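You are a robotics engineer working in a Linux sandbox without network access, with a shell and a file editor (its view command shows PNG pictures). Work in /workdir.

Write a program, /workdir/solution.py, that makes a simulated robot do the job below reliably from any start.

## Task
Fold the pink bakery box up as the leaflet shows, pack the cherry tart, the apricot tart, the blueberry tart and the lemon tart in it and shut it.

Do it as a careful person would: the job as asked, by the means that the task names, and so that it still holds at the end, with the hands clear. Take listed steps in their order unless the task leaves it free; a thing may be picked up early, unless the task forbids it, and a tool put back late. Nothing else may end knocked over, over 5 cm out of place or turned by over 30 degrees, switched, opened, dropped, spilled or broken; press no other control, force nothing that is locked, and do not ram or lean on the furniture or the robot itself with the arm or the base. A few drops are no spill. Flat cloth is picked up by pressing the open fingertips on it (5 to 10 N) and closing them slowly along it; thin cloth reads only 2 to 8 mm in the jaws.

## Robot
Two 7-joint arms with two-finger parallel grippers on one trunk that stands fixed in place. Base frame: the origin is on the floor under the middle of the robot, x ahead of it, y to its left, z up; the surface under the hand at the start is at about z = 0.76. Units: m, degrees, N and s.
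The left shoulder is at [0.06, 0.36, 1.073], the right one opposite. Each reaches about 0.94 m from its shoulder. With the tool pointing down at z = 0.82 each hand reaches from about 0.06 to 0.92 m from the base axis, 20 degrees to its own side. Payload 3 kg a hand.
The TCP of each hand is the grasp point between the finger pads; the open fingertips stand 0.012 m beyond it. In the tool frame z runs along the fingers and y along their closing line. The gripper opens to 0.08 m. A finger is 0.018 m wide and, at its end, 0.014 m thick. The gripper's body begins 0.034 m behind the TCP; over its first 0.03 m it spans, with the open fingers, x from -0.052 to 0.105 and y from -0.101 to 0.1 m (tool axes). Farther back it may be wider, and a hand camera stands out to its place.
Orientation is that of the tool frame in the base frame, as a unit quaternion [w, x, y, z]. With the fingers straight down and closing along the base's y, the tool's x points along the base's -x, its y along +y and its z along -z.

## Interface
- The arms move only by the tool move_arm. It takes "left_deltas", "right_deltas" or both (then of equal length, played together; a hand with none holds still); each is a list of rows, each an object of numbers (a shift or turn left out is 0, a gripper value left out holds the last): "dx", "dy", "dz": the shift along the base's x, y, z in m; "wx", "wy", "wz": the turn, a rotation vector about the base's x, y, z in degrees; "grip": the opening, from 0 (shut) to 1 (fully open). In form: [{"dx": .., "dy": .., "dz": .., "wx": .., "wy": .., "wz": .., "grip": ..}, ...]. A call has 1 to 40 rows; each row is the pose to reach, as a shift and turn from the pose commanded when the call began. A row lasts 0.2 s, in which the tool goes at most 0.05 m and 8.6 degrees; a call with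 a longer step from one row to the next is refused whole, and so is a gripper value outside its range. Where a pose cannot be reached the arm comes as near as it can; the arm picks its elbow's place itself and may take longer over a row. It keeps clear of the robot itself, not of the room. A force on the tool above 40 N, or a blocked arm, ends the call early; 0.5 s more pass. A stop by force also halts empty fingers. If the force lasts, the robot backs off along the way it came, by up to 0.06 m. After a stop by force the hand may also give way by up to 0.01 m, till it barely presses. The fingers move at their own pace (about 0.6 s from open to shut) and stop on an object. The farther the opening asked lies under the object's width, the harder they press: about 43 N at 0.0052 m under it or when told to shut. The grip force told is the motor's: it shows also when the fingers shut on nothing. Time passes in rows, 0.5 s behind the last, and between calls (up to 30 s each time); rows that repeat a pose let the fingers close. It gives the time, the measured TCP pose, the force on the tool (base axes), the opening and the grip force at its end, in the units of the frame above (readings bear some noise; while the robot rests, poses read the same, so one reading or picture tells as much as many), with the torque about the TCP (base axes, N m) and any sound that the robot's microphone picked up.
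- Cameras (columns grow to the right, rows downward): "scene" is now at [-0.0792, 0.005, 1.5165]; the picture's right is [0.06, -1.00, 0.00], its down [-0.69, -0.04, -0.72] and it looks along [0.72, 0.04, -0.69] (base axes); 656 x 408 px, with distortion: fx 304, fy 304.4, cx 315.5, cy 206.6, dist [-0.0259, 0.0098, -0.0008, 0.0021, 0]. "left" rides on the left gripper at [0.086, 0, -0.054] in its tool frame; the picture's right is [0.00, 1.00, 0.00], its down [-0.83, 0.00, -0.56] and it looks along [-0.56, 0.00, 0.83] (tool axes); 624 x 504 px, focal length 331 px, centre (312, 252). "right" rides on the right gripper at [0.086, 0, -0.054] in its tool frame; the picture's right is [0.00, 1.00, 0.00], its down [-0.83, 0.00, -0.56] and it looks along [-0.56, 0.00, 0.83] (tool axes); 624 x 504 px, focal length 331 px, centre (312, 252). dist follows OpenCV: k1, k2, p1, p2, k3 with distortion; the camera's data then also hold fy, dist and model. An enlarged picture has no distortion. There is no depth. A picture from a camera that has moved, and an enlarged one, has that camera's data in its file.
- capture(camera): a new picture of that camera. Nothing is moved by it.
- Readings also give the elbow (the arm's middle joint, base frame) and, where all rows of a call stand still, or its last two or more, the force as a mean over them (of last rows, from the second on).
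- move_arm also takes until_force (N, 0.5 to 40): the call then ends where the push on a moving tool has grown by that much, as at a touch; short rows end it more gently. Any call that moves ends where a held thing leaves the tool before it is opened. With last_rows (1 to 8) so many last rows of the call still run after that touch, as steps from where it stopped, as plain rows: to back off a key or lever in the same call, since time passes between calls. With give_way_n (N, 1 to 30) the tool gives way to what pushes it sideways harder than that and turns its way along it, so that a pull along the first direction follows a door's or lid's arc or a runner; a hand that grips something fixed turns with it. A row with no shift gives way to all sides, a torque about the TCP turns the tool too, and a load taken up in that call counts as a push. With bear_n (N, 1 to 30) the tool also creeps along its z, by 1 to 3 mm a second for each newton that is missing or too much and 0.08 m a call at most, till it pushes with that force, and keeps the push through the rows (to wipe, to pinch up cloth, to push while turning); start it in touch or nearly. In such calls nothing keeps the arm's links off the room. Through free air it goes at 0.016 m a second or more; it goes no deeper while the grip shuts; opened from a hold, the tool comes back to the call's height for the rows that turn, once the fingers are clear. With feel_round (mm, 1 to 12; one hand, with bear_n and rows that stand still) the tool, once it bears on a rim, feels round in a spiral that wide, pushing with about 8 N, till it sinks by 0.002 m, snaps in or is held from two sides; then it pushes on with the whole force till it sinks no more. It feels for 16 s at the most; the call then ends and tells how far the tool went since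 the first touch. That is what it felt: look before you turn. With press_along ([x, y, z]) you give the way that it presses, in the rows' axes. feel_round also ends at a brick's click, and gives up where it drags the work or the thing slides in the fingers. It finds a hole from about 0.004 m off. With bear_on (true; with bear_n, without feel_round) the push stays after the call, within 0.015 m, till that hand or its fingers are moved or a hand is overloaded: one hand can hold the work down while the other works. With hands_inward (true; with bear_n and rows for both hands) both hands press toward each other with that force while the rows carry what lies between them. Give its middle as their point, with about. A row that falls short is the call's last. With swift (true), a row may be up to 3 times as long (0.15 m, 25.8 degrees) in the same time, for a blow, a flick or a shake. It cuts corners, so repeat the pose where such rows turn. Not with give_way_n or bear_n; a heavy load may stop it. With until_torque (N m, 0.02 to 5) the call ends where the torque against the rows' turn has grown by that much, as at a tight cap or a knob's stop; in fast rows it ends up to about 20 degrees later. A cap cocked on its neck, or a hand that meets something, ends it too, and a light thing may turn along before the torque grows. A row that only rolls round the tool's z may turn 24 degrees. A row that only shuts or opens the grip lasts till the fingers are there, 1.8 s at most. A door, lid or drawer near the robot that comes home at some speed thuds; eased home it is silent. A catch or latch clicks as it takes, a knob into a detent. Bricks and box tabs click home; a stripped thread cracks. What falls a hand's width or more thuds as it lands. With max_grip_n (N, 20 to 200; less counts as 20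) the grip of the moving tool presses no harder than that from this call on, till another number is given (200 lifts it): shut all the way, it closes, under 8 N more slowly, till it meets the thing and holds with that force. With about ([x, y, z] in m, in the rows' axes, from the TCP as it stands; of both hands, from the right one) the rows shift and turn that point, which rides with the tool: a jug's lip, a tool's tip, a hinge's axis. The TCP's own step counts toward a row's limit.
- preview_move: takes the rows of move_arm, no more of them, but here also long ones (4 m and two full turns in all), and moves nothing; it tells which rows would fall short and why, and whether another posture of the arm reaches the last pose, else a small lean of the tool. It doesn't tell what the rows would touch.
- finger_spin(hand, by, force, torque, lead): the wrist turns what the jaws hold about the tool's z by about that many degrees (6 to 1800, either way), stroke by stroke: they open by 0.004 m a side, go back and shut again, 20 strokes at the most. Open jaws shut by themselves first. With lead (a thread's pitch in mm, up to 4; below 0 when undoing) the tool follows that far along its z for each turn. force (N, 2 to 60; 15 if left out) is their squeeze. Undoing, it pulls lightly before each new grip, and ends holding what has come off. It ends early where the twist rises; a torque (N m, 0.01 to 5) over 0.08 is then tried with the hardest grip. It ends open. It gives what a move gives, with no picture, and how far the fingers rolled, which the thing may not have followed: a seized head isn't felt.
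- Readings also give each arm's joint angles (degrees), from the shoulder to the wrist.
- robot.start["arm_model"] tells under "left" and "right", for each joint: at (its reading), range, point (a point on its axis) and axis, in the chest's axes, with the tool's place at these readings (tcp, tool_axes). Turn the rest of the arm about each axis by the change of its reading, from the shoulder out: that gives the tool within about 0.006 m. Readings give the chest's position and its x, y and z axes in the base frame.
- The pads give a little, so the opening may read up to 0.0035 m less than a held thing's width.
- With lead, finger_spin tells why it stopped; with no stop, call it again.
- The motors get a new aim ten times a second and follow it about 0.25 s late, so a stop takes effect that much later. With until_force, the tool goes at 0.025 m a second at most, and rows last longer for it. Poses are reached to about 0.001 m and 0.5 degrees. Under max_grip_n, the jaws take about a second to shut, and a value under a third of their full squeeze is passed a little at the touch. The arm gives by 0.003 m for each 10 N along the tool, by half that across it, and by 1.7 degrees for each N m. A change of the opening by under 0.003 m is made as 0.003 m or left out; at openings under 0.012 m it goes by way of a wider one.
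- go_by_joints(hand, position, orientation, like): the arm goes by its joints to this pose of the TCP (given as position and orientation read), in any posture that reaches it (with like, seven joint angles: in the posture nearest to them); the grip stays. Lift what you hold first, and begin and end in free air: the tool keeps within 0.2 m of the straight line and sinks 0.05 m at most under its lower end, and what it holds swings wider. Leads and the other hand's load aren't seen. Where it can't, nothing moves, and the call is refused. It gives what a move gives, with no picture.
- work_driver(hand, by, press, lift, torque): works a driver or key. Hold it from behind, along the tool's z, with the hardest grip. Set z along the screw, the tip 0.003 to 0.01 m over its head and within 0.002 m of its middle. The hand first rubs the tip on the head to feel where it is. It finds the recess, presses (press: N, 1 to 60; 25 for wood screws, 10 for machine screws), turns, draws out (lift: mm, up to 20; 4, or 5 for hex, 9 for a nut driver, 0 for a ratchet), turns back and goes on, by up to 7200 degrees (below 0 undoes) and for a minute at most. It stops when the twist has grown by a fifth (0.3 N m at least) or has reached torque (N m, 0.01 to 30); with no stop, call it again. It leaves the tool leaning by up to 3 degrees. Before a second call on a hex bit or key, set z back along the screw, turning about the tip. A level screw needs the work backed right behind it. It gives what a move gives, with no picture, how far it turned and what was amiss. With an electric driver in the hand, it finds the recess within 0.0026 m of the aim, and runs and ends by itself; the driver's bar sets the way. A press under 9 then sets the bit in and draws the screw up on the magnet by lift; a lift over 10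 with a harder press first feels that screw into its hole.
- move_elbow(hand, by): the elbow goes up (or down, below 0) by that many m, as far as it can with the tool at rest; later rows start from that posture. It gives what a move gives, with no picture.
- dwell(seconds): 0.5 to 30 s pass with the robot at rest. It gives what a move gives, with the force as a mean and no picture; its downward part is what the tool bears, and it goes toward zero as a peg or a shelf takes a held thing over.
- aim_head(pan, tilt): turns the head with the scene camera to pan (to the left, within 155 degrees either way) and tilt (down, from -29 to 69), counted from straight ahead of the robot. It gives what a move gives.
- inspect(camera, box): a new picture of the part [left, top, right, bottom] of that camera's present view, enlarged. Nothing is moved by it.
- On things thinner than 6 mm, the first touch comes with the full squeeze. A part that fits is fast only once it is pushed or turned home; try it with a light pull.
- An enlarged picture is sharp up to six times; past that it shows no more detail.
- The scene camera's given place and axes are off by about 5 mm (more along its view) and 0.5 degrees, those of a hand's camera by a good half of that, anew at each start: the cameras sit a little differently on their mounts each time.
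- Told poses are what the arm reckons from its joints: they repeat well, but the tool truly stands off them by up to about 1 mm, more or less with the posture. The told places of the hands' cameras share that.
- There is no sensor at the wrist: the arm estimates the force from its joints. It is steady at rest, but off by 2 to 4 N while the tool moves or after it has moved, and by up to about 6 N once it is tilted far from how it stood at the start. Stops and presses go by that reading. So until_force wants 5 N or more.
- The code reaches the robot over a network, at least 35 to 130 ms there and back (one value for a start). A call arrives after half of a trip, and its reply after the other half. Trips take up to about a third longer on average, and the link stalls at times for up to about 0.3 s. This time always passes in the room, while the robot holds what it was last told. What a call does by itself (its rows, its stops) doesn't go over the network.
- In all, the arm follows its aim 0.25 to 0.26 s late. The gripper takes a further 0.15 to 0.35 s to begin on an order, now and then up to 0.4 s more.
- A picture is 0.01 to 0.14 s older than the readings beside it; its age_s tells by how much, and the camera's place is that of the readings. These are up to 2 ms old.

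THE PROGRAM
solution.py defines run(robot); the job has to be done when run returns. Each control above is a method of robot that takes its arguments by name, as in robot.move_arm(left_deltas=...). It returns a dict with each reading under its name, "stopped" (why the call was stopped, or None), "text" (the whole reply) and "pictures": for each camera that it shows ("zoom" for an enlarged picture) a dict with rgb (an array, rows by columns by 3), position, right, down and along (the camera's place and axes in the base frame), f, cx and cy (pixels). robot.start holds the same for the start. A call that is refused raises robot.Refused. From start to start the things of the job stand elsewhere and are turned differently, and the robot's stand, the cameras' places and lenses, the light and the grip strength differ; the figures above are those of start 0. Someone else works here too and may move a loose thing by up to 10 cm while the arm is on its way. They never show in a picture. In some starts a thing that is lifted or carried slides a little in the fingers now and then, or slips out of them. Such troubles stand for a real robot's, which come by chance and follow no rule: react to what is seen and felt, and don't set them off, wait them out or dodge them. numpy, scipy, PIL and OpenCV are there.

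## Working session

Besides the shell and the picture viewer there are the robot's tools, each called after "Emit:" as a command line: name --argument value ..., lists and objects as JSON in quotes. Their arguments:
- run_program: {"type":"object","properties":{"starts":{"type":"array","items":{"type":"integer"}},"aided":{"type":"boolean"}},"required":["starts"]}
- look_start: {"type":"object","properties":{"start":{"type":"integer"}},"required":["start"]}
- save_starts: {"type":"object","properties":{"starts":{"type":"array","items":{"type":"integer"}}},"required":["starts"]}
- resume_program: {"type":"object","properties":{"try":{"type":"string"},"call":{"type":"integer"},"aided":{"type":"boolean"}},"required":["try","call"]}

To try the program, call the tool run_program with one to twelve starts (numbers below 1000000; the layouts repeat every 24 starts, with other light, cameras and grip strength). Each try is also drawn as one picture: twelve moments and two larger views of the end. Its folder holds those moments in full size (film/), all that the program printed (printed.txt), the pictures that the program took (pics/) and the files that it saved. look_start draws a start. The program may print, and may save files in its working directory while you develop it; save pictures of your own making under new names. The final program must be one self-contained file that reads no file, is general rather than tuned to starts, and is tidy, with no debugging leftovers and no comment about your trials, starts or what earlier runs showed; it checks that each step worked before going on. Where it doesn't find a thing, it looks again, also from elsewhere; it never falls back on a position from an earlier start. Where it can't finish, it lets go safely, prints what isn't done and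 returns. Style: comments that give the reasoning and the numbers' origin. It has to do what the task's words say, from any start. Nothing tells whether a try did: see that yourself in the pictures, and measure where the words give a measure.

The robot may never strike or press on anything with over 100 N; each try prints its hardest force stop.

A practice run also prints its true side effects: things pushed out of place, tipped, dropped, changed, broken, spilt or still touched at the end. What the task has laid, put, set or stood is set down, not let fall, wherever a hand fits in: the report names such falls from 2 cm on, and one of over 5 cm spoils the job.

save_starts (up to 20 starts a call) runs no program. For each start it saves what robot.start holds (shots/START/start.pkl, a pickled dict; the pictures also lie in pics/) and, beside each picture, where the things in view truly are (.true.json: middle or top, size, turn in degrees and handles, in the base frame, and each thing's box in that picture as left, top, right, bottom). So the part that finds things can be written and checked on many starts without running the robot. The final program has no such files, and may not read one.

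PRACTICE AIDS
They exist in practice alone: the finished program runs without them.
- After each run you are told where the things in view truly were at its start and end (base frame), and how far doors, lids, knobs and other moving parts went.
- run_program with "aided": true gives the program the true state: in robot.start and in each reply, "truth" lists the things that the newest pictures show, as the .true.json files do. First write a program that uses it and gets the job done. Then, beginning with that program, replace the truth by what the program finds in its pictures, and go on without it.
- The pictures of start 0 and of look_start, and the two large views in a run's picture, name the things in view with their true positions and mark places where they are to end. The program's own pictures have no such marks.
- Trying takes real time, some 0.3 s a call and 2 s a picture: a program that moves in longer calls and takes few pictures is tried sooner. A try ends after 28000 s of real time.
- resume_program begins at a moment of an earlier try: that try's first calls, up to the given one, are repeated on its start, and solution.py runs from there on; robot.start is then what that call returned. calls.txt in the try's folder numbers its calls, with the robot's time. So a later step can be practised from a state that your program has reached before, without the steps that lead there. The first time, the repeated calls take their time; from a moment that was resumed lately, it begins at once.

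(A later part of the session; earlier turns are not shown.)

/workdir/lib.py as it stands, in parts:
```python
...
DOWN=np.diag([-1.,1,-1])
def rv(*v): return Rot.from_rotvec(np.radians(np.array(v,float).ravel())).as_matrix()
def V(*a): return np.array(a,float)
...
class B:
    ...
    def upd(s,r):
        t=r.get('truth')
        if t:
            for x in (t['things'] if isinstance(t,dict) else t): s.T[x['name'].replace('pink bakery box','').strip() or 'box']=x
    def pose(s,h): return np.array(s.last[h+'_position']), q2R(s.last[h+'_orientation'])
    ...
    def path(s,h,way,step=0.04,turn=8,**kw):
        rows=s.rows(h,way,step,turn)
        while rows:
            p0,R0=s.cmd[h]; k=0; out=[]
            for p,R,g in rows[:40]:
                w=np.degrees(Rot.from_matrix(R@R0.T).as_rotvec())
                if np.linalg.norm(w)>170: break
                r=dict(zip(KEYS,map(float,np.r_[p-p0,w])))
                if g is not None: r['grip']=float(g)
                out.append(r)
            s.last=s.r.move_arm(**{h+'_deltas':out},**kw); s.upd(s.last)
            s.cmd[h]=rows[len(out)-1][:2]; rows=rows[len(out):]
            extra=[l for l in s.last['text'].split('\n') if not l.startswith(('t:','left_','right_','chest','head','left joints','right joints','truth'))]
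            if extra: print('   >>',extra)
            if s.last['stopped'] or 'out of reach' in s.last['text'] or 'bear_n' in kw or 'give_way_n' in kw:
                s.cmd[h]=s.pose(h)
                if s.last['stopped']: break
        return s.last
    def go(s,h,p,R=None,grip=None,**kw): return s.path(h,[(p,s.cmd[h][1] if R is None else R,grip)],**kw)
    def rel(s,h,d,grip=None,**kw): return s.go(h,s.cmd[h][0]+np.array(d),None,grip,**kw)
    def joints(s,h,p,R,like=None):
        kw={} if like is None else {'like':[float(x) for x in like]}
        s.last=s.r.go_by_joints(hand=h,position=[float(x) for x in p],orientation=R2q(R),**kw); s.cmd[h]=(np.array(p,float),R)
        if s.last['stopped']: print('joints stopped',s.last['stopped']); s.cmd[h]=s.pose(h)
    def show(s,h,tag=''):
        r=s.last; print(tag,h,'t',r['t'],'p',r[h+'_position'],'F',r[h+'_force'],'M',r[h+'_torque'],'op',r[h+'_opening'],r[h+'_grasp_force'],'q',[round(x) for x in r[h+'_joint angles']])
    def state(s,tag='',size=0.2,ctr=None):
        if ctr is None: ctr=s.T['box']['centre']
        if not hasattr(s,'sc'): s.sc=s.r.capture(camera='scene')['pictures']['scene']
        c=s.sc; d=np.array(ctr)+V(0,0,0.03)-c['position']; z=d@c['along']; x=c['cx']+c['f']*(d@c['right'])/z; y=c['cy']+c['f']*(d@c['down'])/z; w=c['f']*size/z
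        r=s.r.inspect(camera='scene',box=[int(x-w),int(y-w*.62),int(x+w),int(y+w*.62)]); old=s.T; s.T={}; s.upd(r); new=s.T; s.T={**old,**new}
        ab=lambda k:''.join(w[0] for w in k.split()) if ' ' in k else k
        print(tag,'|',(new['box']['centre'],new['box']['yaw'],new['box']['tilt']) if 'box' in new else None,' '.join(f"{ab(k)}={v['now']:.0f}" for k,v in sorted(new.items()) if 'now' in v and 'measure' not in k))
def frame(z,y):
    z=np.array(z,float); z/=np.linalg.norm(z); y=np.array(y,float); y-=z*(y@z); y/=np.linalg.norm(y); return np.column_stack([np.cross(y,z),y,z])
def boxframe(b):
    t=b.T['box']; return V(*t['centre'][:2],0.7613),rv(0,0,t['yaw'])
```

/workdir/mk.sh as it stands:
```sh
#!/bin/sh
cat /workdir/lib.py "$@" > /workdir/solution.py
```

```bash
cd /workdir
grep -v truly runs/006_start0/printed.txt | head -8; cat > ex/e3.py <<'E'
def run(robot):
    b=B(robot); C,Rb=boxframe(b)
    RL=rv(0,0,-90)@DOWN
    b.go('right',C+V(0,0.05,0.04),DOWN,1); b.show('right')
    b.rel('right',[0,0,-0.04],until_force=6); b.show('right','touch')
    b.path('right',[(b.cmd['right'][0]+V(-0.04,0,0),rv(0,0,-2)@DOWN)],step=0.004,bear_n=6); b.show('right','dragged')
    b.rel('right',[0,0,0.15],0)
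    b.state('dragged',0.3); C,Rb=boxframe(b)
    W=lambda u,v,w:C+Rb@V(u,v,w)
    b.go('right',W(0.165,-0.02,0.1),Rb@DOWN,0)
    b.go('left',W(0,0.17,0.2),Rb@RL,1); b.go('left',W(0,0.17,0.025)); b.rel('left',[0,0,-0.02],until_force=6); b.show('left','touch')
    b.rel('left',[0,0,0],bear_n=15,bear_on=True); b.show('left','bear')
    b.go('right',W(0.165,-0.02,0.02)); b.show('right','free'); b.rel('right',[0,0,-0.02],until_force=6); b.show('right','table')
    z0=b.pose('right')[0][2]
    b.rel('right',[0,0,0.002]); b.show('right','up')
    dz=b.pose('right')[0][2]-C[2]
    b.go('right',W(0.14,-0.02,dz),until_force=6); b.show('right','edge'); print(Rb.T@(b.pose('right')[0]-C))
    u0=(Rb.T@(b.pose('right')[0]-C))[0]
    def P(t):
        a=np.radians(t); r=0.051
        return W(u0-r+r*np.cos(a)-0.001*min(1,t/10),-0.02,dz+r*np.sin(a)*(1-0.3*(t/90)**2)),Rb@DOWN
    for t0,t1 in((0,15),(15,45),(45,90)):
        b.path('right',[P(t) for t in np.linspace(t0,t1,8)]); b.show('right',t1); r=robot.capture(camera='right'); b.upd(r); print(b.T['box']['centre'],b.T['right side']['now'])
    def Q(t,r=0.036):
        a=np.radians(t)
        return W(0.0915+r*np.cos(a)+0.0015*np.sin(a)+0.009,-0.02,r*np.sin(a)-0.0015*np.cos(a)+0.012),Rb@DOWN
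    for T in(120,140,160,178):
        b.path('right',[Q(t) for t in np.linspace(90,T,12)]); b.show('right',T); r=robot.capture(camera='right'); b.upd(r); print(b.T['box']['centre'],b.T['right side']['now'])
        b.path('right',[Q(t) for t in np.linspace(T,90,8)]+[(W(0.15,-0.02,0.05),Rb@DOWN)]); r=robot.capture(camera='right'); b.upd(r); print('free',b.T['box']['centre'],b.T['right side']['now'])
E
./mk.sh ex/e3.py
```

```text
 right t 2.2 p [0.6865, -0.1715, 0.8019] F [0.3, 2.0, 4.4] M [-0.33, -0.11, -0.09] op 0.0 33.3 q [16, 40, 1, 102, -2, 38, 18]
   >> ["stopped in row 1 (right hand): the force on the tool changed by as much as was asked; the commanded pose now lies on the row's line, as far along as the tool got"]
touch right t 4.3 p [0.6865, -0.1716, 0.7747] F [-0.4, 0.6, 3.2] M [-0.18, -0.02, 0.13] op 0.0 33.0 q [16, 43, 1, 101, -2, 35, 18]
dragged right t 6.7 p [0.6567, -0.1716, 0.7749] F [4.7, 0.1, 8.1] M [0.09, 0.17, -0.08] op 0.0 33.3 q [16, 40, 1, 109, -1, 32, 18]
dragged | ([0.663, -0.221, 0.762], 2.0, 0) bw=-0 fw=0 lbe=0 llw=0 ls=0 lid=0 rbe=0 rlw=0 rs=0 wt=-0
 right t 13.5 p [0.4513, -0.2279, 0.7616] F [-1.4, -3.5, 3.0] M [-0.14, 0.12, 0.08] op 0.0239 0.0 q [63, 46, -12, 141, -98, 82, 98]
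at right t 15.1 p [0.5287, -0.2257, 0.7613] F [-2.2, -1.5, 4.8] M [-0.15, 0.41, -0.04] op 0.0239 0.0 q [58, 48, -17, 133, -105, 78, 93]
grip right t 17.9 p [0.5286, -0.2255, 0.7613] F [-2.2, -1.6, 5.0] M [-0.14, 0.42, -0.01] op 0.0029 21.8 q [58, 48, -17, 133, -105, 78, 93]
```

Emit:
run_program --starts '[0]' --aided true

```text
start 0: the program ran to its end; ended at 55 s after 37 calls; force stops 0; side effects: bakery box lid is still touched; picture: runs/007_start0/film.png
truly, at the start (base frame, m): pink bakery box middle [0.686, -0.222, 0.761], turned 2.0 degrees; cherry tart middle [0.727, 0.36, 0.774], turned -85.0 degrees; pink bakery box inside top [0.686, -0.22, 0.763], turned 2.0 degrees; apricot tart middle [0.734, 0.272, 0.774], turned -62.0 degrees; blueberry tart middle [0.655, 0.354, 0.774], turned -39.0 degrees; lemon tart middle [0.662, 0.267, 0.774], turned -16.0 degrees; measure button middle [0.657, 0.497, 0.789], slid to -0.0 (shut 0.0, open 0.003); tin tart tray middle [0.695, 0.313, 0.766], turned -85.0 degrees; laser measure middle [0.675, 0.5, 0.773], turned 8.0 degrees; pink bakery box left back ear middle [0.566, -0.124, 0.761], turned to 0.0 degrees (shut 90.0, open 0.0); pink bakery box left side middle [0.569, -0.226, 0.761], turned to -0.0 degrees (shut 90.0, open 0.0); pink bakery box left lid wing middle [0.573, -0.023, 0.761], turned to 0.0 degrees (shut 90.0, open 0.0); pink bakery box back wall middle [0.683, -0.12, 0.761], turned to -0.0 degrees (shut 90.0, open 0.0); pink bakery box lid middle [0.679, -0.023, 0.761], turned to 0.0 degrees (shut 90.0, open 0.0); pink bakery box left front ear middle [0.573, -0.329, 0.761], turned to -0.0 degrees (shut 90.0, open 0.0); pink bakery box lid flap middle [0.676,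 0.07, 0.761], turned to 0.0 degrees (shut 90.0, open 0.0)
truly, at the end (base frame, m): pink bakery box middle [0.665, -0.223, 0.762], turned 1.0 degrees; cherry tart middle [0.727, 0.36, 0.774], turned -85.0 degrees; pink bakery box inside top [0.665, -0.221, 0.763], turned 1.0 degrees; apricot tart middle [0.734, 0.272, 0.774], turned -62.0 degrees; blueberry tart middle [0.655, 0.354, 0.774], turned -39.0 degrees; lemon tart middle [0.662, 0.267, 0.774], turned -16.0 degrees; pink bakery box lid middle [0.661, -0.023, 0.761], turned to 0.0 degrees (shut 90.0, open 0.0); pink bakery box right side middle [0.782, -0.22, 0.762], turned to 1.2 degrees (shut 90.0, open 0.0); pink bakery box back wall middle [0.663, -0.12, 0.761], turned to -0.0 degrees (shut 90.0, open 0.0); pink bakery box right front ear middle [0.784, -0.323, 0.762], turned to 0.0 degrees (shut 90.0, open 0.0); pink bakery box left lid wing middle [0.555, -0.022, 0.762], turned to 0.0 degrees (shut 90.0, open 0.0); pink bakery box right lid wing middle [0.767, -0.018, 0.762], turned to 0.0 degrees (shut 90.0, open 0.0); pink bakery box lid flap middle [0.659, 0.069, 0.761], turned to 0.0 degrees (shut 90.0, open 0.0); pink bakery box right back ear middle [0.78, -0.118, 0.762], turned to 0.0 degrees (shut 90.0, open 0.0); pink bakery box left back ear middle [0.546, -0.123, 0.762], turned to 0.0 degrees (shut 90.0, open 0.0); pink bakery box front wall middle [0.667, -0.325, 0.762], turned to -0.0 degrees (shut 90.0, open 0.0)
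truly, parts that move: measure button slides from 0 (shut) to 3 (open) mm: -0 at the start, -0 to -0 on the way, -0 at the end; pink bakery box left back ear turns from 90 (shut) to 0 (open) degrees: 0 at the start, 0 to 0 on the way, 0 at the end; pink bakery box left side turns from 90 (shut) to 0 (open) degrees: -0 at the start, -0 to -0 on the way, 0 at the end; pink bakery box left lid wing turns from 90 (shut) to 0 (open) degrees: 0 at the start, 0 to 0 on the way, 0 at the end; pink bakery box back wall turns from 90 (shut) to 0 (open) degrees: -0 at the start, -0 to -0 on the way, -0 at the end; pink bakery box lid turns from 90 (shut) to 0 (open) degrees: 0 at the start, 0 to 0 on the way, 0 at the end; pink bakery box left front ear turns from 90 (shut) to 0 (open) degrees: -0 at the start, -0 to -0 on the way, 0 at the end; pink bakery box lid flap turns from 90 (shut) to 0 (open) degrees: 0 at the start, 0 to 0 on the way, 0 at the end
> ["stopped in row 1 (left hand): the force on the tool changed by as much as was asked; the commanded pose now lies on the row's line, as far along as the tool got"]
touch left t 17.0 p [0.6593, -0.0507, 0.7751] F [0.0, -0.4, 1.0] M [0.06, -0.1, -0.34] op 0.0799 0.2 q [23, 56, 15, 79, -17, 47, -45]
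bear left t 17.9 p [0.6595, -0.0508, 0.775] F [-3.0, 1.9, 9.8] M [0.06, 0.02, -0.36] op 0.0799 0.1 q [23, 56, 15, 79, -17, 47, -45]
free right t 19.0 p [0.8304, -0.2346, 0.781] F [1.4, 0.7, 4.5] M [-0.14, 0.09, -0.11] op 0.0 32.9 q [9, 67, 0, 54, 0, 59, 7]
   >> ["stopped in row 1 (right hand): the force on the tool changed by as much as was asked; the commanded pose now lies on the row's line, as far along as the tool got"]
table right t 20.4 p [0.83, -0.2343, 0.7717] F [-0.1, 0.2, 4.2] M [-0.19, -0.11, 0.02] op 0.0 33.3 q [9, 68, 0, 54, 0, 58, 7]
up right t 21.2 p [0.8306, -0.2355, 0.773] F [-0.9, -0.6, 2.9] M [-0.14, -0.11, -0.08] op 0.0 33.0 q [9, 68, 0, 54, 0, 58, 7]
   >> ["stopped in row 1 (right hand): the force on the tool changed by as much as was asked; the commanded pose now lies on the row's line, as far along as the tool got"]
edge right t 22.8 p [0.8172, -0.2359, 0.7734] F [0.6, 1.3, 1.7] M [-0.24, -0.05, -0.12] op 0.0 32.8 q [9, 64, 0, 62, 0, 54, 7]
[ 0.1516 -0.0202  0.0121]
15 right t 25.0 p [0.8145, -0.2358, 0.7856] F [0.8, 0.6, 1.2] M [-0.08, -0.05, -0.1] op 0.0 33.0 q [9, 62, 0, 64, 0, 55, 7]
[0.665, -0.223, 0.762] 1.2
45 right t 27.4 p [0.8018, -0.2363, 0.806] F [0.9, 1.8, 4.2] M [-0.21, 0.03, -0.08] op 0.0 32.6 q [9, 56, 0, 71, 0, 53, 8]
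[0.665, -0.223, 0.762] 1.2
90 right t 29.8 p [0.7654, -0.2378, 0.8084] F [0.3, 0.2, 3.8] M [-0.09, -0.07, -0.05] op 0.0 33.3 q [10, 49, 0, 84, 0, 47, 8]
[0.665, -0.223, 0.762] 1.2
120 right t 33.0 p [0.7496, -0.2381, 0.8047] F [2.0, 1.8, 3.4] M [-0.15, 0.12, -0.1] op 0.0 32.9 q [10, 47, 0, 89, 0, 44, 8]
[0.665, -0.223, 0.762] 1.2
free [0.665, -0.223, 0.762] 1.2
140 right t 39.3 p [0.7396, -0.2391, 0.7977] F [0.2, 0.6, 3.4] M [-0.04, -0.07, -0.06] op 0.0 32.9 q [10, 46, 0, 92, 0, 42, 8]
[0.665, -0.223, 0.762] 1.2
free [0.665, -0.223, 0.762] 1.2
160 right t 45.4 p [0.7327, -0.239, 0.7864] F [1.0, 0.8, 2.7] M [-0.14, -0.08, -0.07] op 0.0 33.6 q [10, 46, 0, 94, 0, 40, 8]
[0.665, -0.223, 0.762] 1.2
free [0.665, -0.223, 0.762] 1.2
178 right t 51.8 p [0.7301, -0.2392, 0.7761] F [0.5, 0.5, 3.9] M [-0.06, 0.02, 0.03] op 0.0 32.9 q [10, 47, 0, 94, 0, 39, 8]
[0.665, -0.223, 0.762] 1.2
free [0.665, -0.223, 0.762] 1.2
```

```bash
cd /workdir; head -20 runs/007_start0/calls.txt | tr '\n' ';'; sed -i "s/if extra: print('   >>',extra)/extra=[l[:150] for l in extra if 'by as much as was asked' not in l]\n            if extra: print('   >>',extra)/" lib.py
cat >> lib.py <<'E'
def peek(b,h,tag='',names=None):
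    r=b.r.capture(camera=h); old=b.T; b.T={}; b.upd(r); new=b.T; b.T={**old,**new}
    ab=lambda k:''.join(w[0] for w in k.split()) if ' ' in k else k
    print(tag,'|',(new['box']['centre'],new['box']['yaw'],new['box']['tilt']) if 'box' in new else None,' '.join(f"{ab(k)}={v['now']:.0f}" for k,v in sorted(new.items()) if 'now' in v and 'measure' not in k and abs(v['now'])>0.5))
E
cat > ex/e4.py <<'E'
def run(robot):
    b=B(robot); peek(b,'right'); C,Rb=boxframe(b)
    W=lambda u,v,w:C+Rb@V(u,v,w)
    u0,v0,dz=Rb.T@(b.pose('right')[0]-C)
    def P(t):
        a=np.radians(t); r=0.051
        return W(u0-r+r*np.cos(a)-0.004*max(0,1-t/90),v0,dz+r*np.sin(a)*(1-0.3*(t/90)**2)),Rb@DOWN
    for t0,t1 in((0,0),(0,15),(15,45),(45,90)):
        b.path('right',[P(t) for t in np.linspace(t0,t1,8)]); b.show('right',t1); peek(b,'right')
    def Q(t,r=0.036):
        a=np.radians(t)
        return W(0.0915+r*np.cos(a)+0.0015*np.sin(a)+0.009,v0,r*np.sin(a)-0.0015*np.cos(a)+0.012),Rb@DOWN
    for T in(120,140,160,178):
        b.path('right',[Q(t) for t in np.linspace(90,T,12)]); b.show('right',T); peek(b,'right')
        b.path('right',[Q(t) for t in np.linspace(T,90,8)]+[(W(0.15,v0,0.05),Rb@DOWN)]); peek(b,'right','free')
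E
./mk.sh ex/e4.py
```

```text
1 2.2 s move_arm;2 4.3 s move_arm;3 7.0 s move_arm;4 8.9 s move_arm;5 9.1 s capture;6 9.2 s inspect;7 11.1 s move_arm;8 13.9 s move_arm;9 15.5 s move_arm;10 17.0 s move_arm;11 17.9 s move_arm;12 19.0 s move_arm;13 20.4 s move_arm;14 21.2 s move_arm;15 22.8 s move_arm;16 25.0 s move_arm;17 25.2 s capture;18 27.4 s move_arm;19 27.6 s capture;20 29.8 s move_arm;
```

Emit:
resume_program --try "007_start0" --call 15 --aided true

```text
start 0: the program ran to its end; ended at 57 s after 25 calls; force stops 0; side effects: bakery box lid is still touched; picture: runs/008_start0/film.png
truly, at the start (base frame, m): pink bakery box middle [0.686, -0.222, 0.761], turned 2.0 degrees; cherry tart middle [0.727, 0.36, 0.774], turned -85.0 degrees; pink bakery box inside top [0.686, -0.22, 0.763], turned 2.0 degrees; apricot tart middle [0.734, 0.272, 0.774], turned -62.0 degrees; blueberry tart middle [0.655, 0.354, 0.774], turned -39.0 degrees; lemon tart middle [0.662, 0.267, 0.774], turned -16.0 degrees; measure button middle [0.657, 0.497, 0.789], slid to -0.0 (shut 0.0, open 0.003); tin tart tray middle [0.695, 0.313, 0.766], turned -85.0 degrees; laser measure middle [0.675, 0.5, 0.773], turned 8.0 degrees; pink bakery box left back ear middle [0.566, -0.124, 0.761], turned to 0.0 degrees (shut 90.0, open 0.0); pink bakery box left side middle [0.569, -0.226, 0.761], turned to -0.0 degrees (shut 90.0, open 0.0); pink bakery box left lid wing middle [0.573, -0.023, 0.761], turned to 0.0 degrees (shut 90.0, open 0.0); pink bakery box back wall middle [0.683, -0.12, 0.761], turned to -0.0 degrees (shut 90.0, open 0.0); pink bakery box lid middle [0.679, -0.023, 0.761], turned to 0.0 degrees (shut 90.0, open 0.0); pink bakery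 box left front ear middle [0.573, -0.329, 0.761], turned to -0.0 degrees (shut 90.0, open 0.0); pink bakery box lid flap middle [0.676, 0.07, 0.761], turned to 0.0 degrees (shut 90.0, open 0.0)
truly, at the end (base frame, m): pink bakery box middle [0.664, -0.223, 0.762], turned 1.0 degrees; cherry tart middle [0.727, 0.36, 0.774], turned -85.0 degrees; pink bakery box inside top [0.664, -0.221, 0.763], turned 1.0 degrees; apricot tart middle [0.734, 0.272, 0.774], turned -62.0 degrees; blueberry tart middle [0.655, 0.354, 0.774], turned -39.0 degrees; lemon tart middle [0.662, 0.267, 0.774], turned -16.0 degrees; pink bakery box lid middle [0.661, -0.024, 0.761], turned to 0.0 degrees (shut 90.0, open 0.0); pink bakery box right side middle [0.781, -0.221, 0.762], turned to 1.2 degrees (shut 90.0, open 0.0); pink bakery box back wall middle [0.663, -0.121, 0.761], turned to -0.0 degrees (shut 90.0, open 0.0); pink bakery box right front ear middle [0.783, -0.324, 0.762], turned to -0.0 degrees (shut 90.0, open 0.0); pink bakery box left lid wing middle [0.555, -0.022, 0.762], turned to 0.0 degrees (shut 90.0, open 0.0); pink bakery box right lid wing middle [0.767, -0.019, 0.762], turned to 0.0 degrees (shut 90.0, open 0.0); pink bakery box lid flap middle [0.66, 0.069, 0.761], turned to 0.0 degrees (shut 90.0, open 0.0); pink bakery box right back ear middle [0.78, -0.12, 0.762], turned to 0.0 degrees (shut 90.0, open 0.0); pink bakery box left back ear middle [0.546, -0.123, 0.762], turned to 0.0 degrees (shut 90.0, open 0.0); pink bakery box front wall middle [0.666, -0.325, 0.762], turned to 0.0 degrees (shut 90.0, open 0.0)
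truly, parts that move: measure button slides from 0 (shut) to 3 (open) mm: -0 at the start, -0 to -0 on the way, -0 at the end; pink bakery box left back ear turns from 90 (shut) to 0 (open) degrees: 0 at the start, 0 to 0 on the way, 0 at the end; pink bakery box left side turns from 90 (shut) to 0 (open) degrees: -0 at the start, -0 to -0 on the way, 0 at the end; pink bakery box left lid wing turns from 90 (shut) to 0 (open) degrees: 0 at the start, 0 to 0 on the way, 0 at the end; pink bakery box back wall turns from 90 (shut) to 0 (open) degrees: -0 at the start, -0 to -0 on the way, -0 at the end; pink bakery box lid turns from 90 (shut) to 0 (open) degrees: 0 at the start, 0 to 0.2 on the way, 0 at the end; pink bakery box left front ear turns from 90 (shut) to 0 (open) degrees: -0 at the start, -0 to -0 on the way, 0 at the end; pink bakery box lid flap turns from 90 (shut) to 0 (open) degrees: 0 at the start, 0 to 0 on the way, 0 at the end
 | ([0.665, -0.223, 0.762], 1.0, 0) rs=1
0 right t 25.2 p [0.8149, -0.2375, 0.7738] F [7.5, 0.6, 1.0] M [-0.17, 0.02, -0.05] op 0.0 33.3 q [9, 63, 0, 64, 0, 53, 8]
 | ([0.664, -0.223, 0.762], 1.0, 0) rs=1
15 right t 27.6 p [0.812, -0.2365, 0.7863] F [-0.3, 1.6, 2.6] M [-0.31, -0.08, -0.14] op 0.0 33.3 q [9, 61, 0, 66, 0, 54, 8]
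 | ([0.664, -0.223, 0.762], 1.0, 0) rs=1
45 right t 29.9 p [0.8004, -0.2367, 0.8063] F [0.5, 0.0, 2.8] M [-0.03, -0.05, -0.11] op 0.0 33.4 q [9, 56, 0, 72, 0, 52, 8]
 | ([0.664, -0.223, 0.762], 1.0, 0) rs=1
90 right t 32.3 p [0.7668, -0.2363, 0.8091] F [2.4, 2.1, 2.8] M [-0.25, 0.1, -0.05] op 0.0 33.1 q [10, 49, 0, 84, 0, 47, 9]
 | ([0.664, -0.223, 0.762], 1.0, 0) rs=1
120 right t 35.5 p [0.7493, -0.2377, 0.8049] F [3.3, -0.4, 3.4] M [0.01, 0.22, -0.19] op 0.0 33.2 q [10, 46, 0, 90, 0, 44, 9]
 | ([0.664, -0.223, 0.762], 1.0, 0) rs=1
free | ([0.664, -0.223, 0.762], 1.0, 0) rs=1
140 right t 41.6 p [0.7389, -0.2373, 0.7967] F [1.2, 0.5, 4.2] M [-0.05, -0.1, 0.02] op 0.0 33.8 q [10, 46, 0, 92, 0, 42, 9]
 | ([0.664, -0.223, 0.762], 1.0, 0) rs=1
free | ([0.664, -0.223, 0.762], 1.0, 0) rs=1
160 right t 47.8 p [0.7327, -0.2376, 0.7866] F [1.4, 1.2, 3.1] M [-0.17, -0.04, -0.01] op 0.0 32.8 q [10, 46, 0, 94, 0, 40, 10]
 | ([0.664, -0.223, 0.762], 1.0, 0) rs=1
free | ([0.664, -0.223, 0.762], 1.0, 0) rs=1
178 right t 54.0 p [0.7293, -0.2376, 0.7751] F [1.4, 2.1, 4.5] M [-0.29, 0.14, 0.07] op 0.0 32.8 q [10, 47, 0, 94, 0, 39, 10]
 | ([0.664, -0.223, 0.762], 1.0, 0) rs=1
free | ([0.664, -0.223, 0.762], 1.0, 0) rs=1
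```

```bash
cd /workdir; cat > ex/e5.py <<'E'
def run(robot):
    b=B(robot); peek(b,'right'); C,Rb=boxframe(b)
    W=lambda u,v,w:C+Rb@V(u,v,w)
    for name,R,g,off in(('side',Rb@DOWN,0,V(-0.009,0,0)),('back',Rb@rv(0,0,90)@DOWN,0,V(-0.0135,0,0)),('pad',Rb@rv(0,2.5,0)@rv(0,0,90)@DOWN,1,V(0.04,0,-0.0017))):
        b.rel('right',[0,0,0.03])
        T=lambda u,w:W(u,-0.02,w+0.012)-Rb@off
        b.go('right',T(0.149,0.02),R,g); b.go('right',T(0.149,0.004)); b.rel('right',[0,0,-0.008],until_force=6); b.show('right',name+' table')
        w0=b.pose('right')[0][2]-T(0,0)[2]+0.0003; print(w0)
        b.go('right',T(0.149,w0)); b.show('right')
        b.path('right',[(T(u,w0),R) for u in np.linspace(0.149,0.139,6)]); b.show('right','edge'); peek(b,'right')
        b.path('right',[(T(0.139-0.051*(1-np.cos(a)),w0+0.051*np.sin(a)),R) for a in np.radians(np.linspace(0,15,8))]); b.show('right','lift'); peek(b,'right')
        b.rel('right',[0.02,0,0]); peek(b,'right','free'); C,Rb=boxframe(b)
E
./mk.sh ex/e5.py
```

```text
(no output)
```

Emit:
resume_program --try "007_start0" --call 12 --aided true

```text
start 0: the program ran to its end; ended at 54 s after 34 calls; force stops 0; side effects: bakery box lid is still touched; picture: runs/009_start0/film.png
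truly, at the start (base frame, m): pink bakery box middle [0.686, -0.222, 0.761], turned 2.0 degrees; cherry tart middle [0.727, 0.36, 0.774], turned -85.0 degrees; pink bakery box inside top [0.686, -0.22, 0.763], turned 2.0 degrees; apricot tart middle [0.734, 0.272, 0.774], turned -62.0 degrees; blueberry tart middle [0.655, 0.354, 0.774], turned -39.0 degrees; lemon tart middle [0.662, 0.267, 0.774], turned -16.0 degrees; measure button middle [0.657, 0.497, 0.789], slid to -0.0 (shut 0.0, open 0.003); tin tart tray middle [0.695, 0.313, 0.766], turned -85.0 degrees; laser measure middle [0.675, 0.5, 0.773], turned 8.0 degrees; pink bakery box left back ear middle [0.566, -0.124, 0.761], turned to 0.0 degrees (shut 90.0, open 0.0); pink bakery box left side middle [0.569, -0.226, 0.761], turned to -0.0 degrees (shut 90.0, open 0.0); pink bakery box left lid wing middle [0.573, -0.023, 0.761], turned to 0.0 degrees (shut 90.0, open 0.0); pink bakery box back wall middle [0.683, -0.12, 0.761], turned to -0.0 degrees (shut 90.0, open 0.0); pink bakery box lid middle [0.679, -0.023, 0.761], turned to 0.0 degrees (shut 90.0, open 0.0); pink bakery box left front ear middle [0.573, -0.329, 0.761], turned to -0.0 degrees (shut 90.0, open 0.0); pink bakery box lid flap middle [0.676, 0.07, 0.761], turned to 0.0 degrees (shut 90.0, open 0.0)
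truly, at the end (base frame, m): pink bakery box middle [0.662, -0.224, 0.762], turned 0.0 degrees; cherry tart middle [0.727, 0.36, 0.774], turned -85.0 degrees; pink bakery box inside top [0.662, -0.222, 0.763], turned 0.0 degrees; apricot tart middle [0.734, 0.272, 0.774], turned -62.0 degrees; blueberry tart middle [0.655, 0.354, 0.774], turned -39.0 degrees; lemon tart middle [0.662, 0.267, 0.774], turned -16.0 degrees; pink bakery box lid middle [0.661, -0.025, 0.761], turned to 0.0 degrees (shut 90.0, open 0.0); pink bakery box right side middle [0.779, -0.224, 0.762], turned to 1.0 degrees (shut 90.0, open 0.0); pink bakery box back wall middle [0.661, -0.122, 0.762], turned to -0.1 degrees (shut 90.0, open 0.0); pink bakery box right front ear middle [0.779, -0.326, 0.762], turned to 0.1 degrees (shut 90.0, open 0.0); pink bakery box left lid wing middle [0.554, -0.022, 0.762], turned to 0.1 degrees (shut 90.0, open 0.0); pink bakery box right lid wing middle [0.767, -0.021, 0.762], turned to 0.0 degrees (shut 90.0, open 0.0); pink bakery box lid flap middle [0.661, 0.068, 0.761], turned to 0.0 degrees (shut 90.0, open 0.0); pink bakery box right back ear middle [0.778, -0.122, 0.762], turned to 0.4 degrees (shut 90.0, open 0.0); pink bakery box left back ear middle [0.544, -0.123, 0.762], turned to 0.6 degrees (shut 90.0, open 0.0); pink bakery box front wall middle [0.662, -0.326, 0.762], turned to 0.1 degrees (shut 90.0, open 0.0)
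truly, parts that move: measure button slides from 0 (shut) to 3 (open) mm: -0 at the start, -0 to -0 on the way, -0 at the end; pink bakery box left back ear turns from 90 (shut) to 0 (open) degrees: 0 at the start, 0 to 0.6 on the way, 0.6 at the end; pink bakery box left side turns from 90 (shut) to 0 (open) degrees: -0 at the start, -0 to -0 on the way, 0 at the end; pink bakery box left lid wing turns from 90 (shut) to 0 (open) degrees: 0 at the start, 0 to 0.1 on the way, 0.1 at the end; pink bakery box back wall turns from 90 (shut) to 0 (open) degrees: -0 at the start, -0.1 to 0.1 on the way, -0.1 at the end; pink bakery box lid turns from 90 (shut) to 0 (open) degrees: 0 at the start, 0 to 3.5 on the way, 0 at the end; pink bakery box left front ear turns from 90 (shut) to 0 (open) degrees: -0 at the start, -0 to -0 on the way, 0 at the end; pink bakery box lid flap turns from 90 (shut) to 0 (open) degrees: 0 at the start, 0 to 0 on the way, 0 at the end
 | ([0.666, -0.222, 0.762], 1.0, 0) 
side table right t 23.0 p [0.8246, -0.2394, 0.7716] F [-1.7, -0.5, 7.5] M [-0.21, 0.03, -0.14] op 0.0 33.5 q [9, 66, 0, 58, 0, 56, 8]
-0.001400000000000035
 right t 23.8 p [0.8242, -0.2393, 0.7717] F [1.0, -0.2, 3.3] M [-0.14, -0.02, -0.16] op 0.0 33.3 q [9, 66, 0, 58, 0, 56, 8]
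edge right t 25.7 p [0.8161, -0.241, 0.7725] F [8.2, -0.9, 2.2] M [-0.18, 0.16, -0.07] op 0.0 33.2 q [9, 63, 0, 63, 0, 53, 8]
 | ([0.665, -0.223, 0.762], 1.0, 0) 
lift right t 28.2 p [0.8125, -0.2399, 0.785] F [-0.3, 0.5, 4.4] M [-0.14, -0.08, -0.23] op 0.0 33.4 q [9, 61, 0, 65, 0, 54, 8]
 | ([0.664, -0.223, 0.762], 1.0, 0) rs=1
free | ([0.664, -0.223, 0.762], 1.0, 0) rs=1
back table right t 36.2 p [0.8266, -0.2402, 0.7715] F [1.9, 0.5, 4.0] M [-0.04, 0.06, -0.09] op 0.0 33.6 q [1, 67, 14, 57, -15, 57, -76]
-0.0015000000000000239
 right t 37.1 p [0.8273, -0.2403, 0.7718] F [1.0, 0.4, 3.2] M [-0.11, 0.05, -0.09] op 0.0 32.7 q [1, 68, 14, 57, -15, 57, -76]
edge right t 38.9 p [0.8188, -0.241, 0.7725] F [7.0, -0.2, 3.0] M [-0.02, -0.02, -0.11] op 0.0 32.8 q [0, 65, 14, 61, -15, 55, -76]
 | ([0.664, -0.223, 0.762], 1.0, 0) rs=2
lift right t 41.3 p [0.8171, -0.2413, 0.7847] F [7.0, -0.7, 1.5] M [-0.19, 0.08, -0.28] op 0.0 33.6 q [0, 63, 14, 63, -15, 55, -76]
 | ([0.663, -0.223, 0.769], 1.0, 4) lid=4 rs=5
free | ([0.663, -0.224, 0.762], 1.0, 0) lbe=1 rs=1
pad table right t 48.0 p [0.7727, -0.2427, 0.7742] F [1.4, 0.5, 3.0] M [-0.1, -0.08, -0.01] op 0.0796 0.2 q [-1, 56, 14, 77, -15, 51, -74]
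-0.000500000000000023
 right t 48.9 p [0.7724, -0.2416, 0.7747] F [2.0, 0.1, 2.9] M [-0.11, -0.06, -0.07] op 0.0796 0.0 q [-1, 56, 14, 77, -15, 51, -74]
edge right t 50.7 p [0.7645, -0.2426, 0.7751] F [9.0, -1.2, 2.0] M [0.05, 0.18, -0.19] op 0.0799 2.2 q [-2, 54, 14, 81, -15, 48, -73]
 | ([0.662, -0.224, 0.762], 0.0, 0) lbe=1 rs=1
lift right t 53.1 p [0.7604, -0.2422, 0.788] F [1.2, 2.1, 3.1] M [-0.32, 0.07, -0.11] op 0.0796 0.0 q [-2, 52, 14, 83, -15, 49, -74]
 | ([0.662, -0.224, 0.762], 0.0, 0) lbe=1 rs=1
free | ([0.662, -0.224, 0.762], 0.0, 0) lbe=1 rs=1
```

```bash
cd /workdir
cat > ex/e6.py <<'E'
def run(robot):
    b=B(robot); peek(b,'right'); C,Rb=boxframe(b)
    W=lambda u,v,w:C+Rb@V(u,v,w)
    R=Rb@rv(0,0,90)@DOWN
    T=lambda u,w:(W(u+0.0135,0.0,w+0.012),R)
    b.rel('right',[0,0,0.03])
    b.path('right',[T(0.149,0.02),T(0.149,0.004)]); b.rel('right',[0,0,-0.008],until_force=6); b.show('right',' table')
    w0=b.pose('right')[0][2]-T(0,0)[0][2]+0.0003; print(w0)
    b.path('right',[T(u,w0) for u in np.linspace(0.149,0.139,6)]); b.show('right','edge')
    def P(t):
        a=np.radians(t); return T(0.0915+0.051*np.cos(a)-0.0035*max(0,1-t/90),w0+0.051*np.sin(a)*(0.85-0.25*(t/90)**2))
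    for t0,t1 in((0,15),(15,30),(30,60),(60,90)):
        b.path('right',[P(t) for t in np.linspace(t0,t1,8)]); b.show('right',t1); peek(b,'right')
    def Q(t,r=0.036):
        a=np.radians(t)
        return T(0.0915+r*np.cos(a)+0.0015*np.sin(a),r*np.sin(a)-0.0015*np.cos(a))
    for A in(120,140,160,178):
        b.path('right',[Q(t) for t in np.linspace(90,A,12)]); b.show('right',A); peek(b,'right')
        b.path('right',[Q(t) for t in np.linspace(A,90,8)]+[T(0.135,0.04)]); peek(b,'right','free')
E
./mk.sh ex/e6.py
```

```text
(no output)
```

Emit:
resume_program --try "007_start0" --call 12 --aided true

```text
start 0: the program ran to its end; ended at 61 s after 29 calls; force stops 0; side effects: bakery box lid is still touched; picture: runs/010_start0/film.png
truly, at the start (base frame, m): pink bakery box middle [0.686, -0.222, 0.761], turned 2.0 degrees; cherry tart middle [0.727, 0.36, 0.774], turned -85.0 degrees; pink bakery box inside top [0.686, -0.22, 0.763], turned 2.0 degrees; apricot tart middle [0.734, 0.272, 0.774], turned -62.0 degrees; blueberry tart middle [0.655, 0.354, 0.774], turned -39.0 degrees; lemon tart middle [0.662, 0.267, 0.774], turned -16.0 degrees; measure button middle [0.657, 0.497, 0.789], slid to -0.0 (shut 0.0, open 0.003); tin tart tray middle [0.695, 0.313, 0.766], turned -85.0 degrees; laser measure middle [0.675, 0.5, 0.773], turned 8.0 degrees; pink bakery box left back ear middle [0.566, -0.124, 0.761], turned to 0.0 degrees (shut 90.0, open 0.0); pink bakery box left side middle [0.569, -0.226, 0.761], turned to -0.0 degrees (shut 90.0, open 0.0); pink bakery box left lid wing middle [0.573, -0.023, 0.761], turned to 0.0 degrees (shut 90.0, open 0.0); pink bakery box back wall middle [0.683, -0.12, 0.761],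 turned to -0.0 degrees (shut 90.0, open 0.0); pink bakery box lid middle [0.679, -0.023, 0.761], turned to 0.0 degrees (shut 90.0, open 0.0); pink bakery box left front ear middle [0.573, -0.329, 0.761], turned to -0.0 degrees (shut 90.0, open 0.0); pink bakery box lid flap middle [0.676, 0.07, 0.761], turned to 0.0 degrees (shut 90.0, open 0.0)
truly, at the end (base frame, m): pink bakery box middle [0.643, -0.221, 0.762], turned -4.0 degrees; pink bakery box inside top [0.644, -0.219, 0.763], turned -4.0 degrees; lemon tart middle [0.662, 0.267, 0.774], turned -16.0 degrees; pink bakery box lid middle [0.657, -0.022, 0.761], turned to 0.0 degrees (shut 90.0, open 0.0); pink bakery box back wall middle [0.65, -0.119, 0.761], turned to -0.0 degrees (shut 90.0, open 0.0); pink bakery box right side middle [0.76, -0.229, 0.762], turned to 0.3 degrees (shut 90.0, open 0.0); pink bakery box right lid wing middle [0.764, -0.026, 0.762], turned to 0.1 degrees (shut 90.0, open 0.0); pink bakery box right back ear middle [0.767, -0.127, 0.762], turned to 1.0 degrees (shut 90.0, open 0.0); pink bakery box left lid wing middle [0.551, -0.011, 0.762], turned to 0.2 degrees (shut 90.0, open 0.0); pink bakery box lid flap middle [0.663, 0.07, 0.762], turned to 0.1 degrees (shut 90.0, open 0.0); pink bakery box right front ear middle [0.753, -0.331, 0.762], turned to 0.9 degrees (shut 90.0, open 0.0); pink bakery box left back ear middle [0.534, -0.111, 0.762], turned to 1.0 degrees (shut 90.0, open 0.0); pink bakery box left side middle [0.527, -0.213, 0.761], turned to -0.0 degrees (shut 90.0, open 0.0); pink bakery box front wall middle [0.636, -0.323, 0.762], turned to 0.6 degrees (shut 90.0, open 0.0); pink bakery box wall top middle [0.634, -0.352, 0.762], turned to -0.4 degrees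 (shut 90.0, open 0.0); pink bakery box inner wall middle [0.633, -0.38, 0.762], turned to -0.3 degrees (shut 90.0, open 0.0)
truly, parts that move: measure button slides from 0 (shut) to 3 (open) mm: -0 at the start, -0 to -0 on the way, -0 at the end; pink bakery box left back ear turns from 90 (shut) to 0 (open) degrees: 0 at the start, 0 to 3.1 on the way, 1 at the end; pink bakery box left side turns from 90 (shut) to 0 (open) degrees: -0 at the start, -0 to -0 on the way, -0 at the end; pink bakery box left lid wing turns from 90 (shut) to 0 (open) degrees: 0 at the start, 0 to 0.2 on the way, 0.2 at the end; pink bakery box back wall turns from 90 (shut) to 0 (open) degrees: -0 at the start, -0 to 2.8 on the way, -0 at the end; pink bakery box lid turns from 90 (shut) to 0 (open) degrees: 0 at the start, 0 to 7.4 on the way, 0 at the end; pink bakery box left front ear turns from 90 (shut) to 0 (open) degrees: -0 at the start, -0 to -0 on the way, -0 at the end; pink bakery box lid flap turns from 90 (shut) to 0 (open) degrees: 0 at the start, 0 to 0.1 on the way, 0.1 at the end
 | ([0.666, -0.222, 0.762], 1.0, 0) 
 table right t 24.6 p [0.8285, -0.2195, 0.7717] F [0.7, -0.4, 4.4] M [-0.06, 0.02, 0.01] op 0.0 33.4 q [3, 70, 13, 53, -15, 59, -75]
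-0.0012999999999999349
edge right t 26.5 p [0.82, -0.2203, 0.7724] F [5.2, 0.0, 3.4] M [-0.17, 0.03, -0.14] op 0.0 33.1 q [2, 66, 14, 59, -15, 56, -75]
15 right t 28.7 p [0.8187, -0.2209, 0.7832] F [5.7, -0.4, 0.9] M [-0.26, -0.16, -0.22] op 0.0 33.2 q [2, 64, 14, 61, -15, 56, -74]
 | ([0.664, -0.223, 0.767], 1.0, 3) lid=3 rs=5
30 right t 31.1 p [0.8157, -0.2213, 0.7934] F [9.2, -0.9, -0.2] M [-0.29, -0.18, -0.14] op 0.0 32.8 q [2, 62, 14, 63, -15, 55, -74]
 | ([0.662, -0.223, 0.774], 0.0, 6) lid=6 rs=10
60 right t 33.5 p [0.7986, -0.224, 0.8057] F [12.9, -4.2, 2.4] M [-0.2, 0.09, -0.07] op 0.0 33.5 q [0, 57, 14, 72, -15, 52, -73]
 | ([0.646, -0.22, 0.782], -3.0, 10) bw=3 lbe=3 lid=7 rbe=2 rs=14
90 right t 36.0 p [0.7709, -0.2206, 0.8022] F [2.2, -0.2, 3.4] M [0.07, 0.19, -0.08] op 0.0 33.0 q [0, 52, 15, 81, -15, 48, -72]
 | ([0.643, -0.221, 0.762], -4.0, 0) fw=1 lbe=1 rbe=1 rfe=1
120 right t 39.2 p [0.7542, -0.2208, 0.8056] F [0.4, 0.2, 3.1] M [0.02, -0.08, -0.09] op 0.0 33.1 q [-1, 49, 15, 87, -15, 46, -71]
 | ([0.643, -0.221, 0.762], -4.0, 0) fw=1 lbe=1 rbe=1 rfe=1
free | ([0.643, -0.221, 0.762], -4.0, 0) fw=1 lbe=1 rbe=1 rfe=1
140 right t 45.4 p [0.7443, -0.2209, 0.7974] F [1.8, 0.3, 2.5] M [-0.06, 0.06, -0.15] op 0.0 33.0 q [-1, 48, 15, 90, -16, 44, -71]
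 | ([0.643, -0.221, 0.762], -4.0, 0) fw=1 lbe=1 rbe=1 rfe=1
free | ([0.643, -0.221, 0.762], -4.0, 0) fw=1 lbe=1 rbe=1 rfe=1
160 right t 51.8 p [0.7378, -0.2207, 0.7868] F [1.4, 0.0, 4.3] M [-0.08, 0.01, 0.05] op 0.0 32.9 q [-1, 48, 14, 91, -16, 42, -70]
 | ([0.643, -0.221, 0.762], -4.0, 0) fw=1 lbe=1 rbe=1 rfe=1
free | ([0.643, -0.221, 0.762], -4.0, 0) fw=1 lbe=1 rbe=1 rfe=1
178 right t 58.0 p [0.7355, -0.2209, 0.7763] F [-0.2, 2.0, 4.3] M [-0.28, -0.05, -0.09] op 0.0 33.0 q [-1, 49, 14, 91, -16, 41, -70]
 | ([0.643, -0.221, 0.762], -4.0, 0) fw=1 lbe=1 rbe=1 rfe=1
free | ([0.643, -0.221, 0.762], -4.0, 0) fw=1 lbe=1 rbe=1 rfe=1
```

```bash
cd /workdir
cat > ex/e7.py <<'E'
def run(robot):
    b=B(robot); C,Rb=boxframe(b)
    b.go('right',C+V(0,0.03,0.04),Rb@DOWN,1)
    b.rel('right',[0,0,-0.04],until_force=6); b.rel('right',[0,0,-0.004]); b.show('right','press')
    b.path('right',[(b.cmd['right'][0]+V(-0.04,0.07,0),DOWN)],step=0.01); b.show('right','dragged')
    b.rel('right',[0,0,0.15],0.3)
    b.state('dragged',0.3); C,Rb=boxframe(b)
    H=C+Rb@V(-0.0915,0,0); ax=Rb[:,1]
    R0=Rb@frame([np.cos(np.radians(30)),-np.sin(np.radians(30)),0],[0,0,-1])
    P=lambda t,r=0.040:(H+rv(ax*t)@Rb@V(-r,0,0),rv(ax*t)@R0)
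    b.go('right',[0.45,-0.22,0.95],DOWN)
    b.joints('right',P(0,0.12)[0],R0,[60,52,-20,135,-105,75,90])
    b.path('right',[P(0,0.08),P(0)],step=0.02)
    b.path('right',[(*P(0),0)]*2); b.show('right','grip')
    for t0 in range(0,120,15):
        b.path('right',[P(t) for t in np.linspace(t0,t0+15,4)]+[P(t0+15)]*3); b.show('right',t0+15)
    peek(b,'right','held')
    b.path('right',[P(t) for t in np.linspace(120,62,12)]); b.show('right','back')
    b.path('right',[(*P(62),0.3)]*2)
    b.path('right',[P(62,0.12)],step=0.02); peek(b,'right','free'); C,Rb=boxframe(b)
    W=lambda u,v,w:C+Rb@V(u,v,w)
    RR=Rb@rv(0,-25,0)@DOWN
    b.joints('right',W(-0.2,0,0.12),RR,[20,30,0,130,0,40,20]); b.go('right',W(-0.17,0,0.04),RR,0); b.show('right')
    RL=Rb@rv(0,0,180)@DOWN
    b.go('left',W(0.03,0.2,0.2),Rb@rv(0,0,-90)@DOWN,1); b.go('left',W(0.03,0.0,0.1),Rb@rv(0,0,-179)@DOWN); b.show('left'); b.go('left',W(0.03,0,0.02)); b.rel('left',[0,0,-0.02],until_force=6); b.rel('left',[0,0,-0.007]); b.show('left','hold')
    def Q(t,r=0.04):
        a=np.radians(t)
        return W(-0.0915-r*np.cos(a)-0.0015*np.sin(a),0,r*np.sin(a)-0.0015*np.cos(a))-RR@V(-0.008,0,0.011),RR
    for A in(120,140,160,176):
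        b.path('right',[Q(t) for t in np.linspace(50,A,16)]); b.show('right',A); peek(b,'right')
        b.path('right',[Q(t) for t in np.linspace(A,50,12)]); peek(b,'right','free')
E
./mk.sh ex/e7.py
```

```text
(no output)
```

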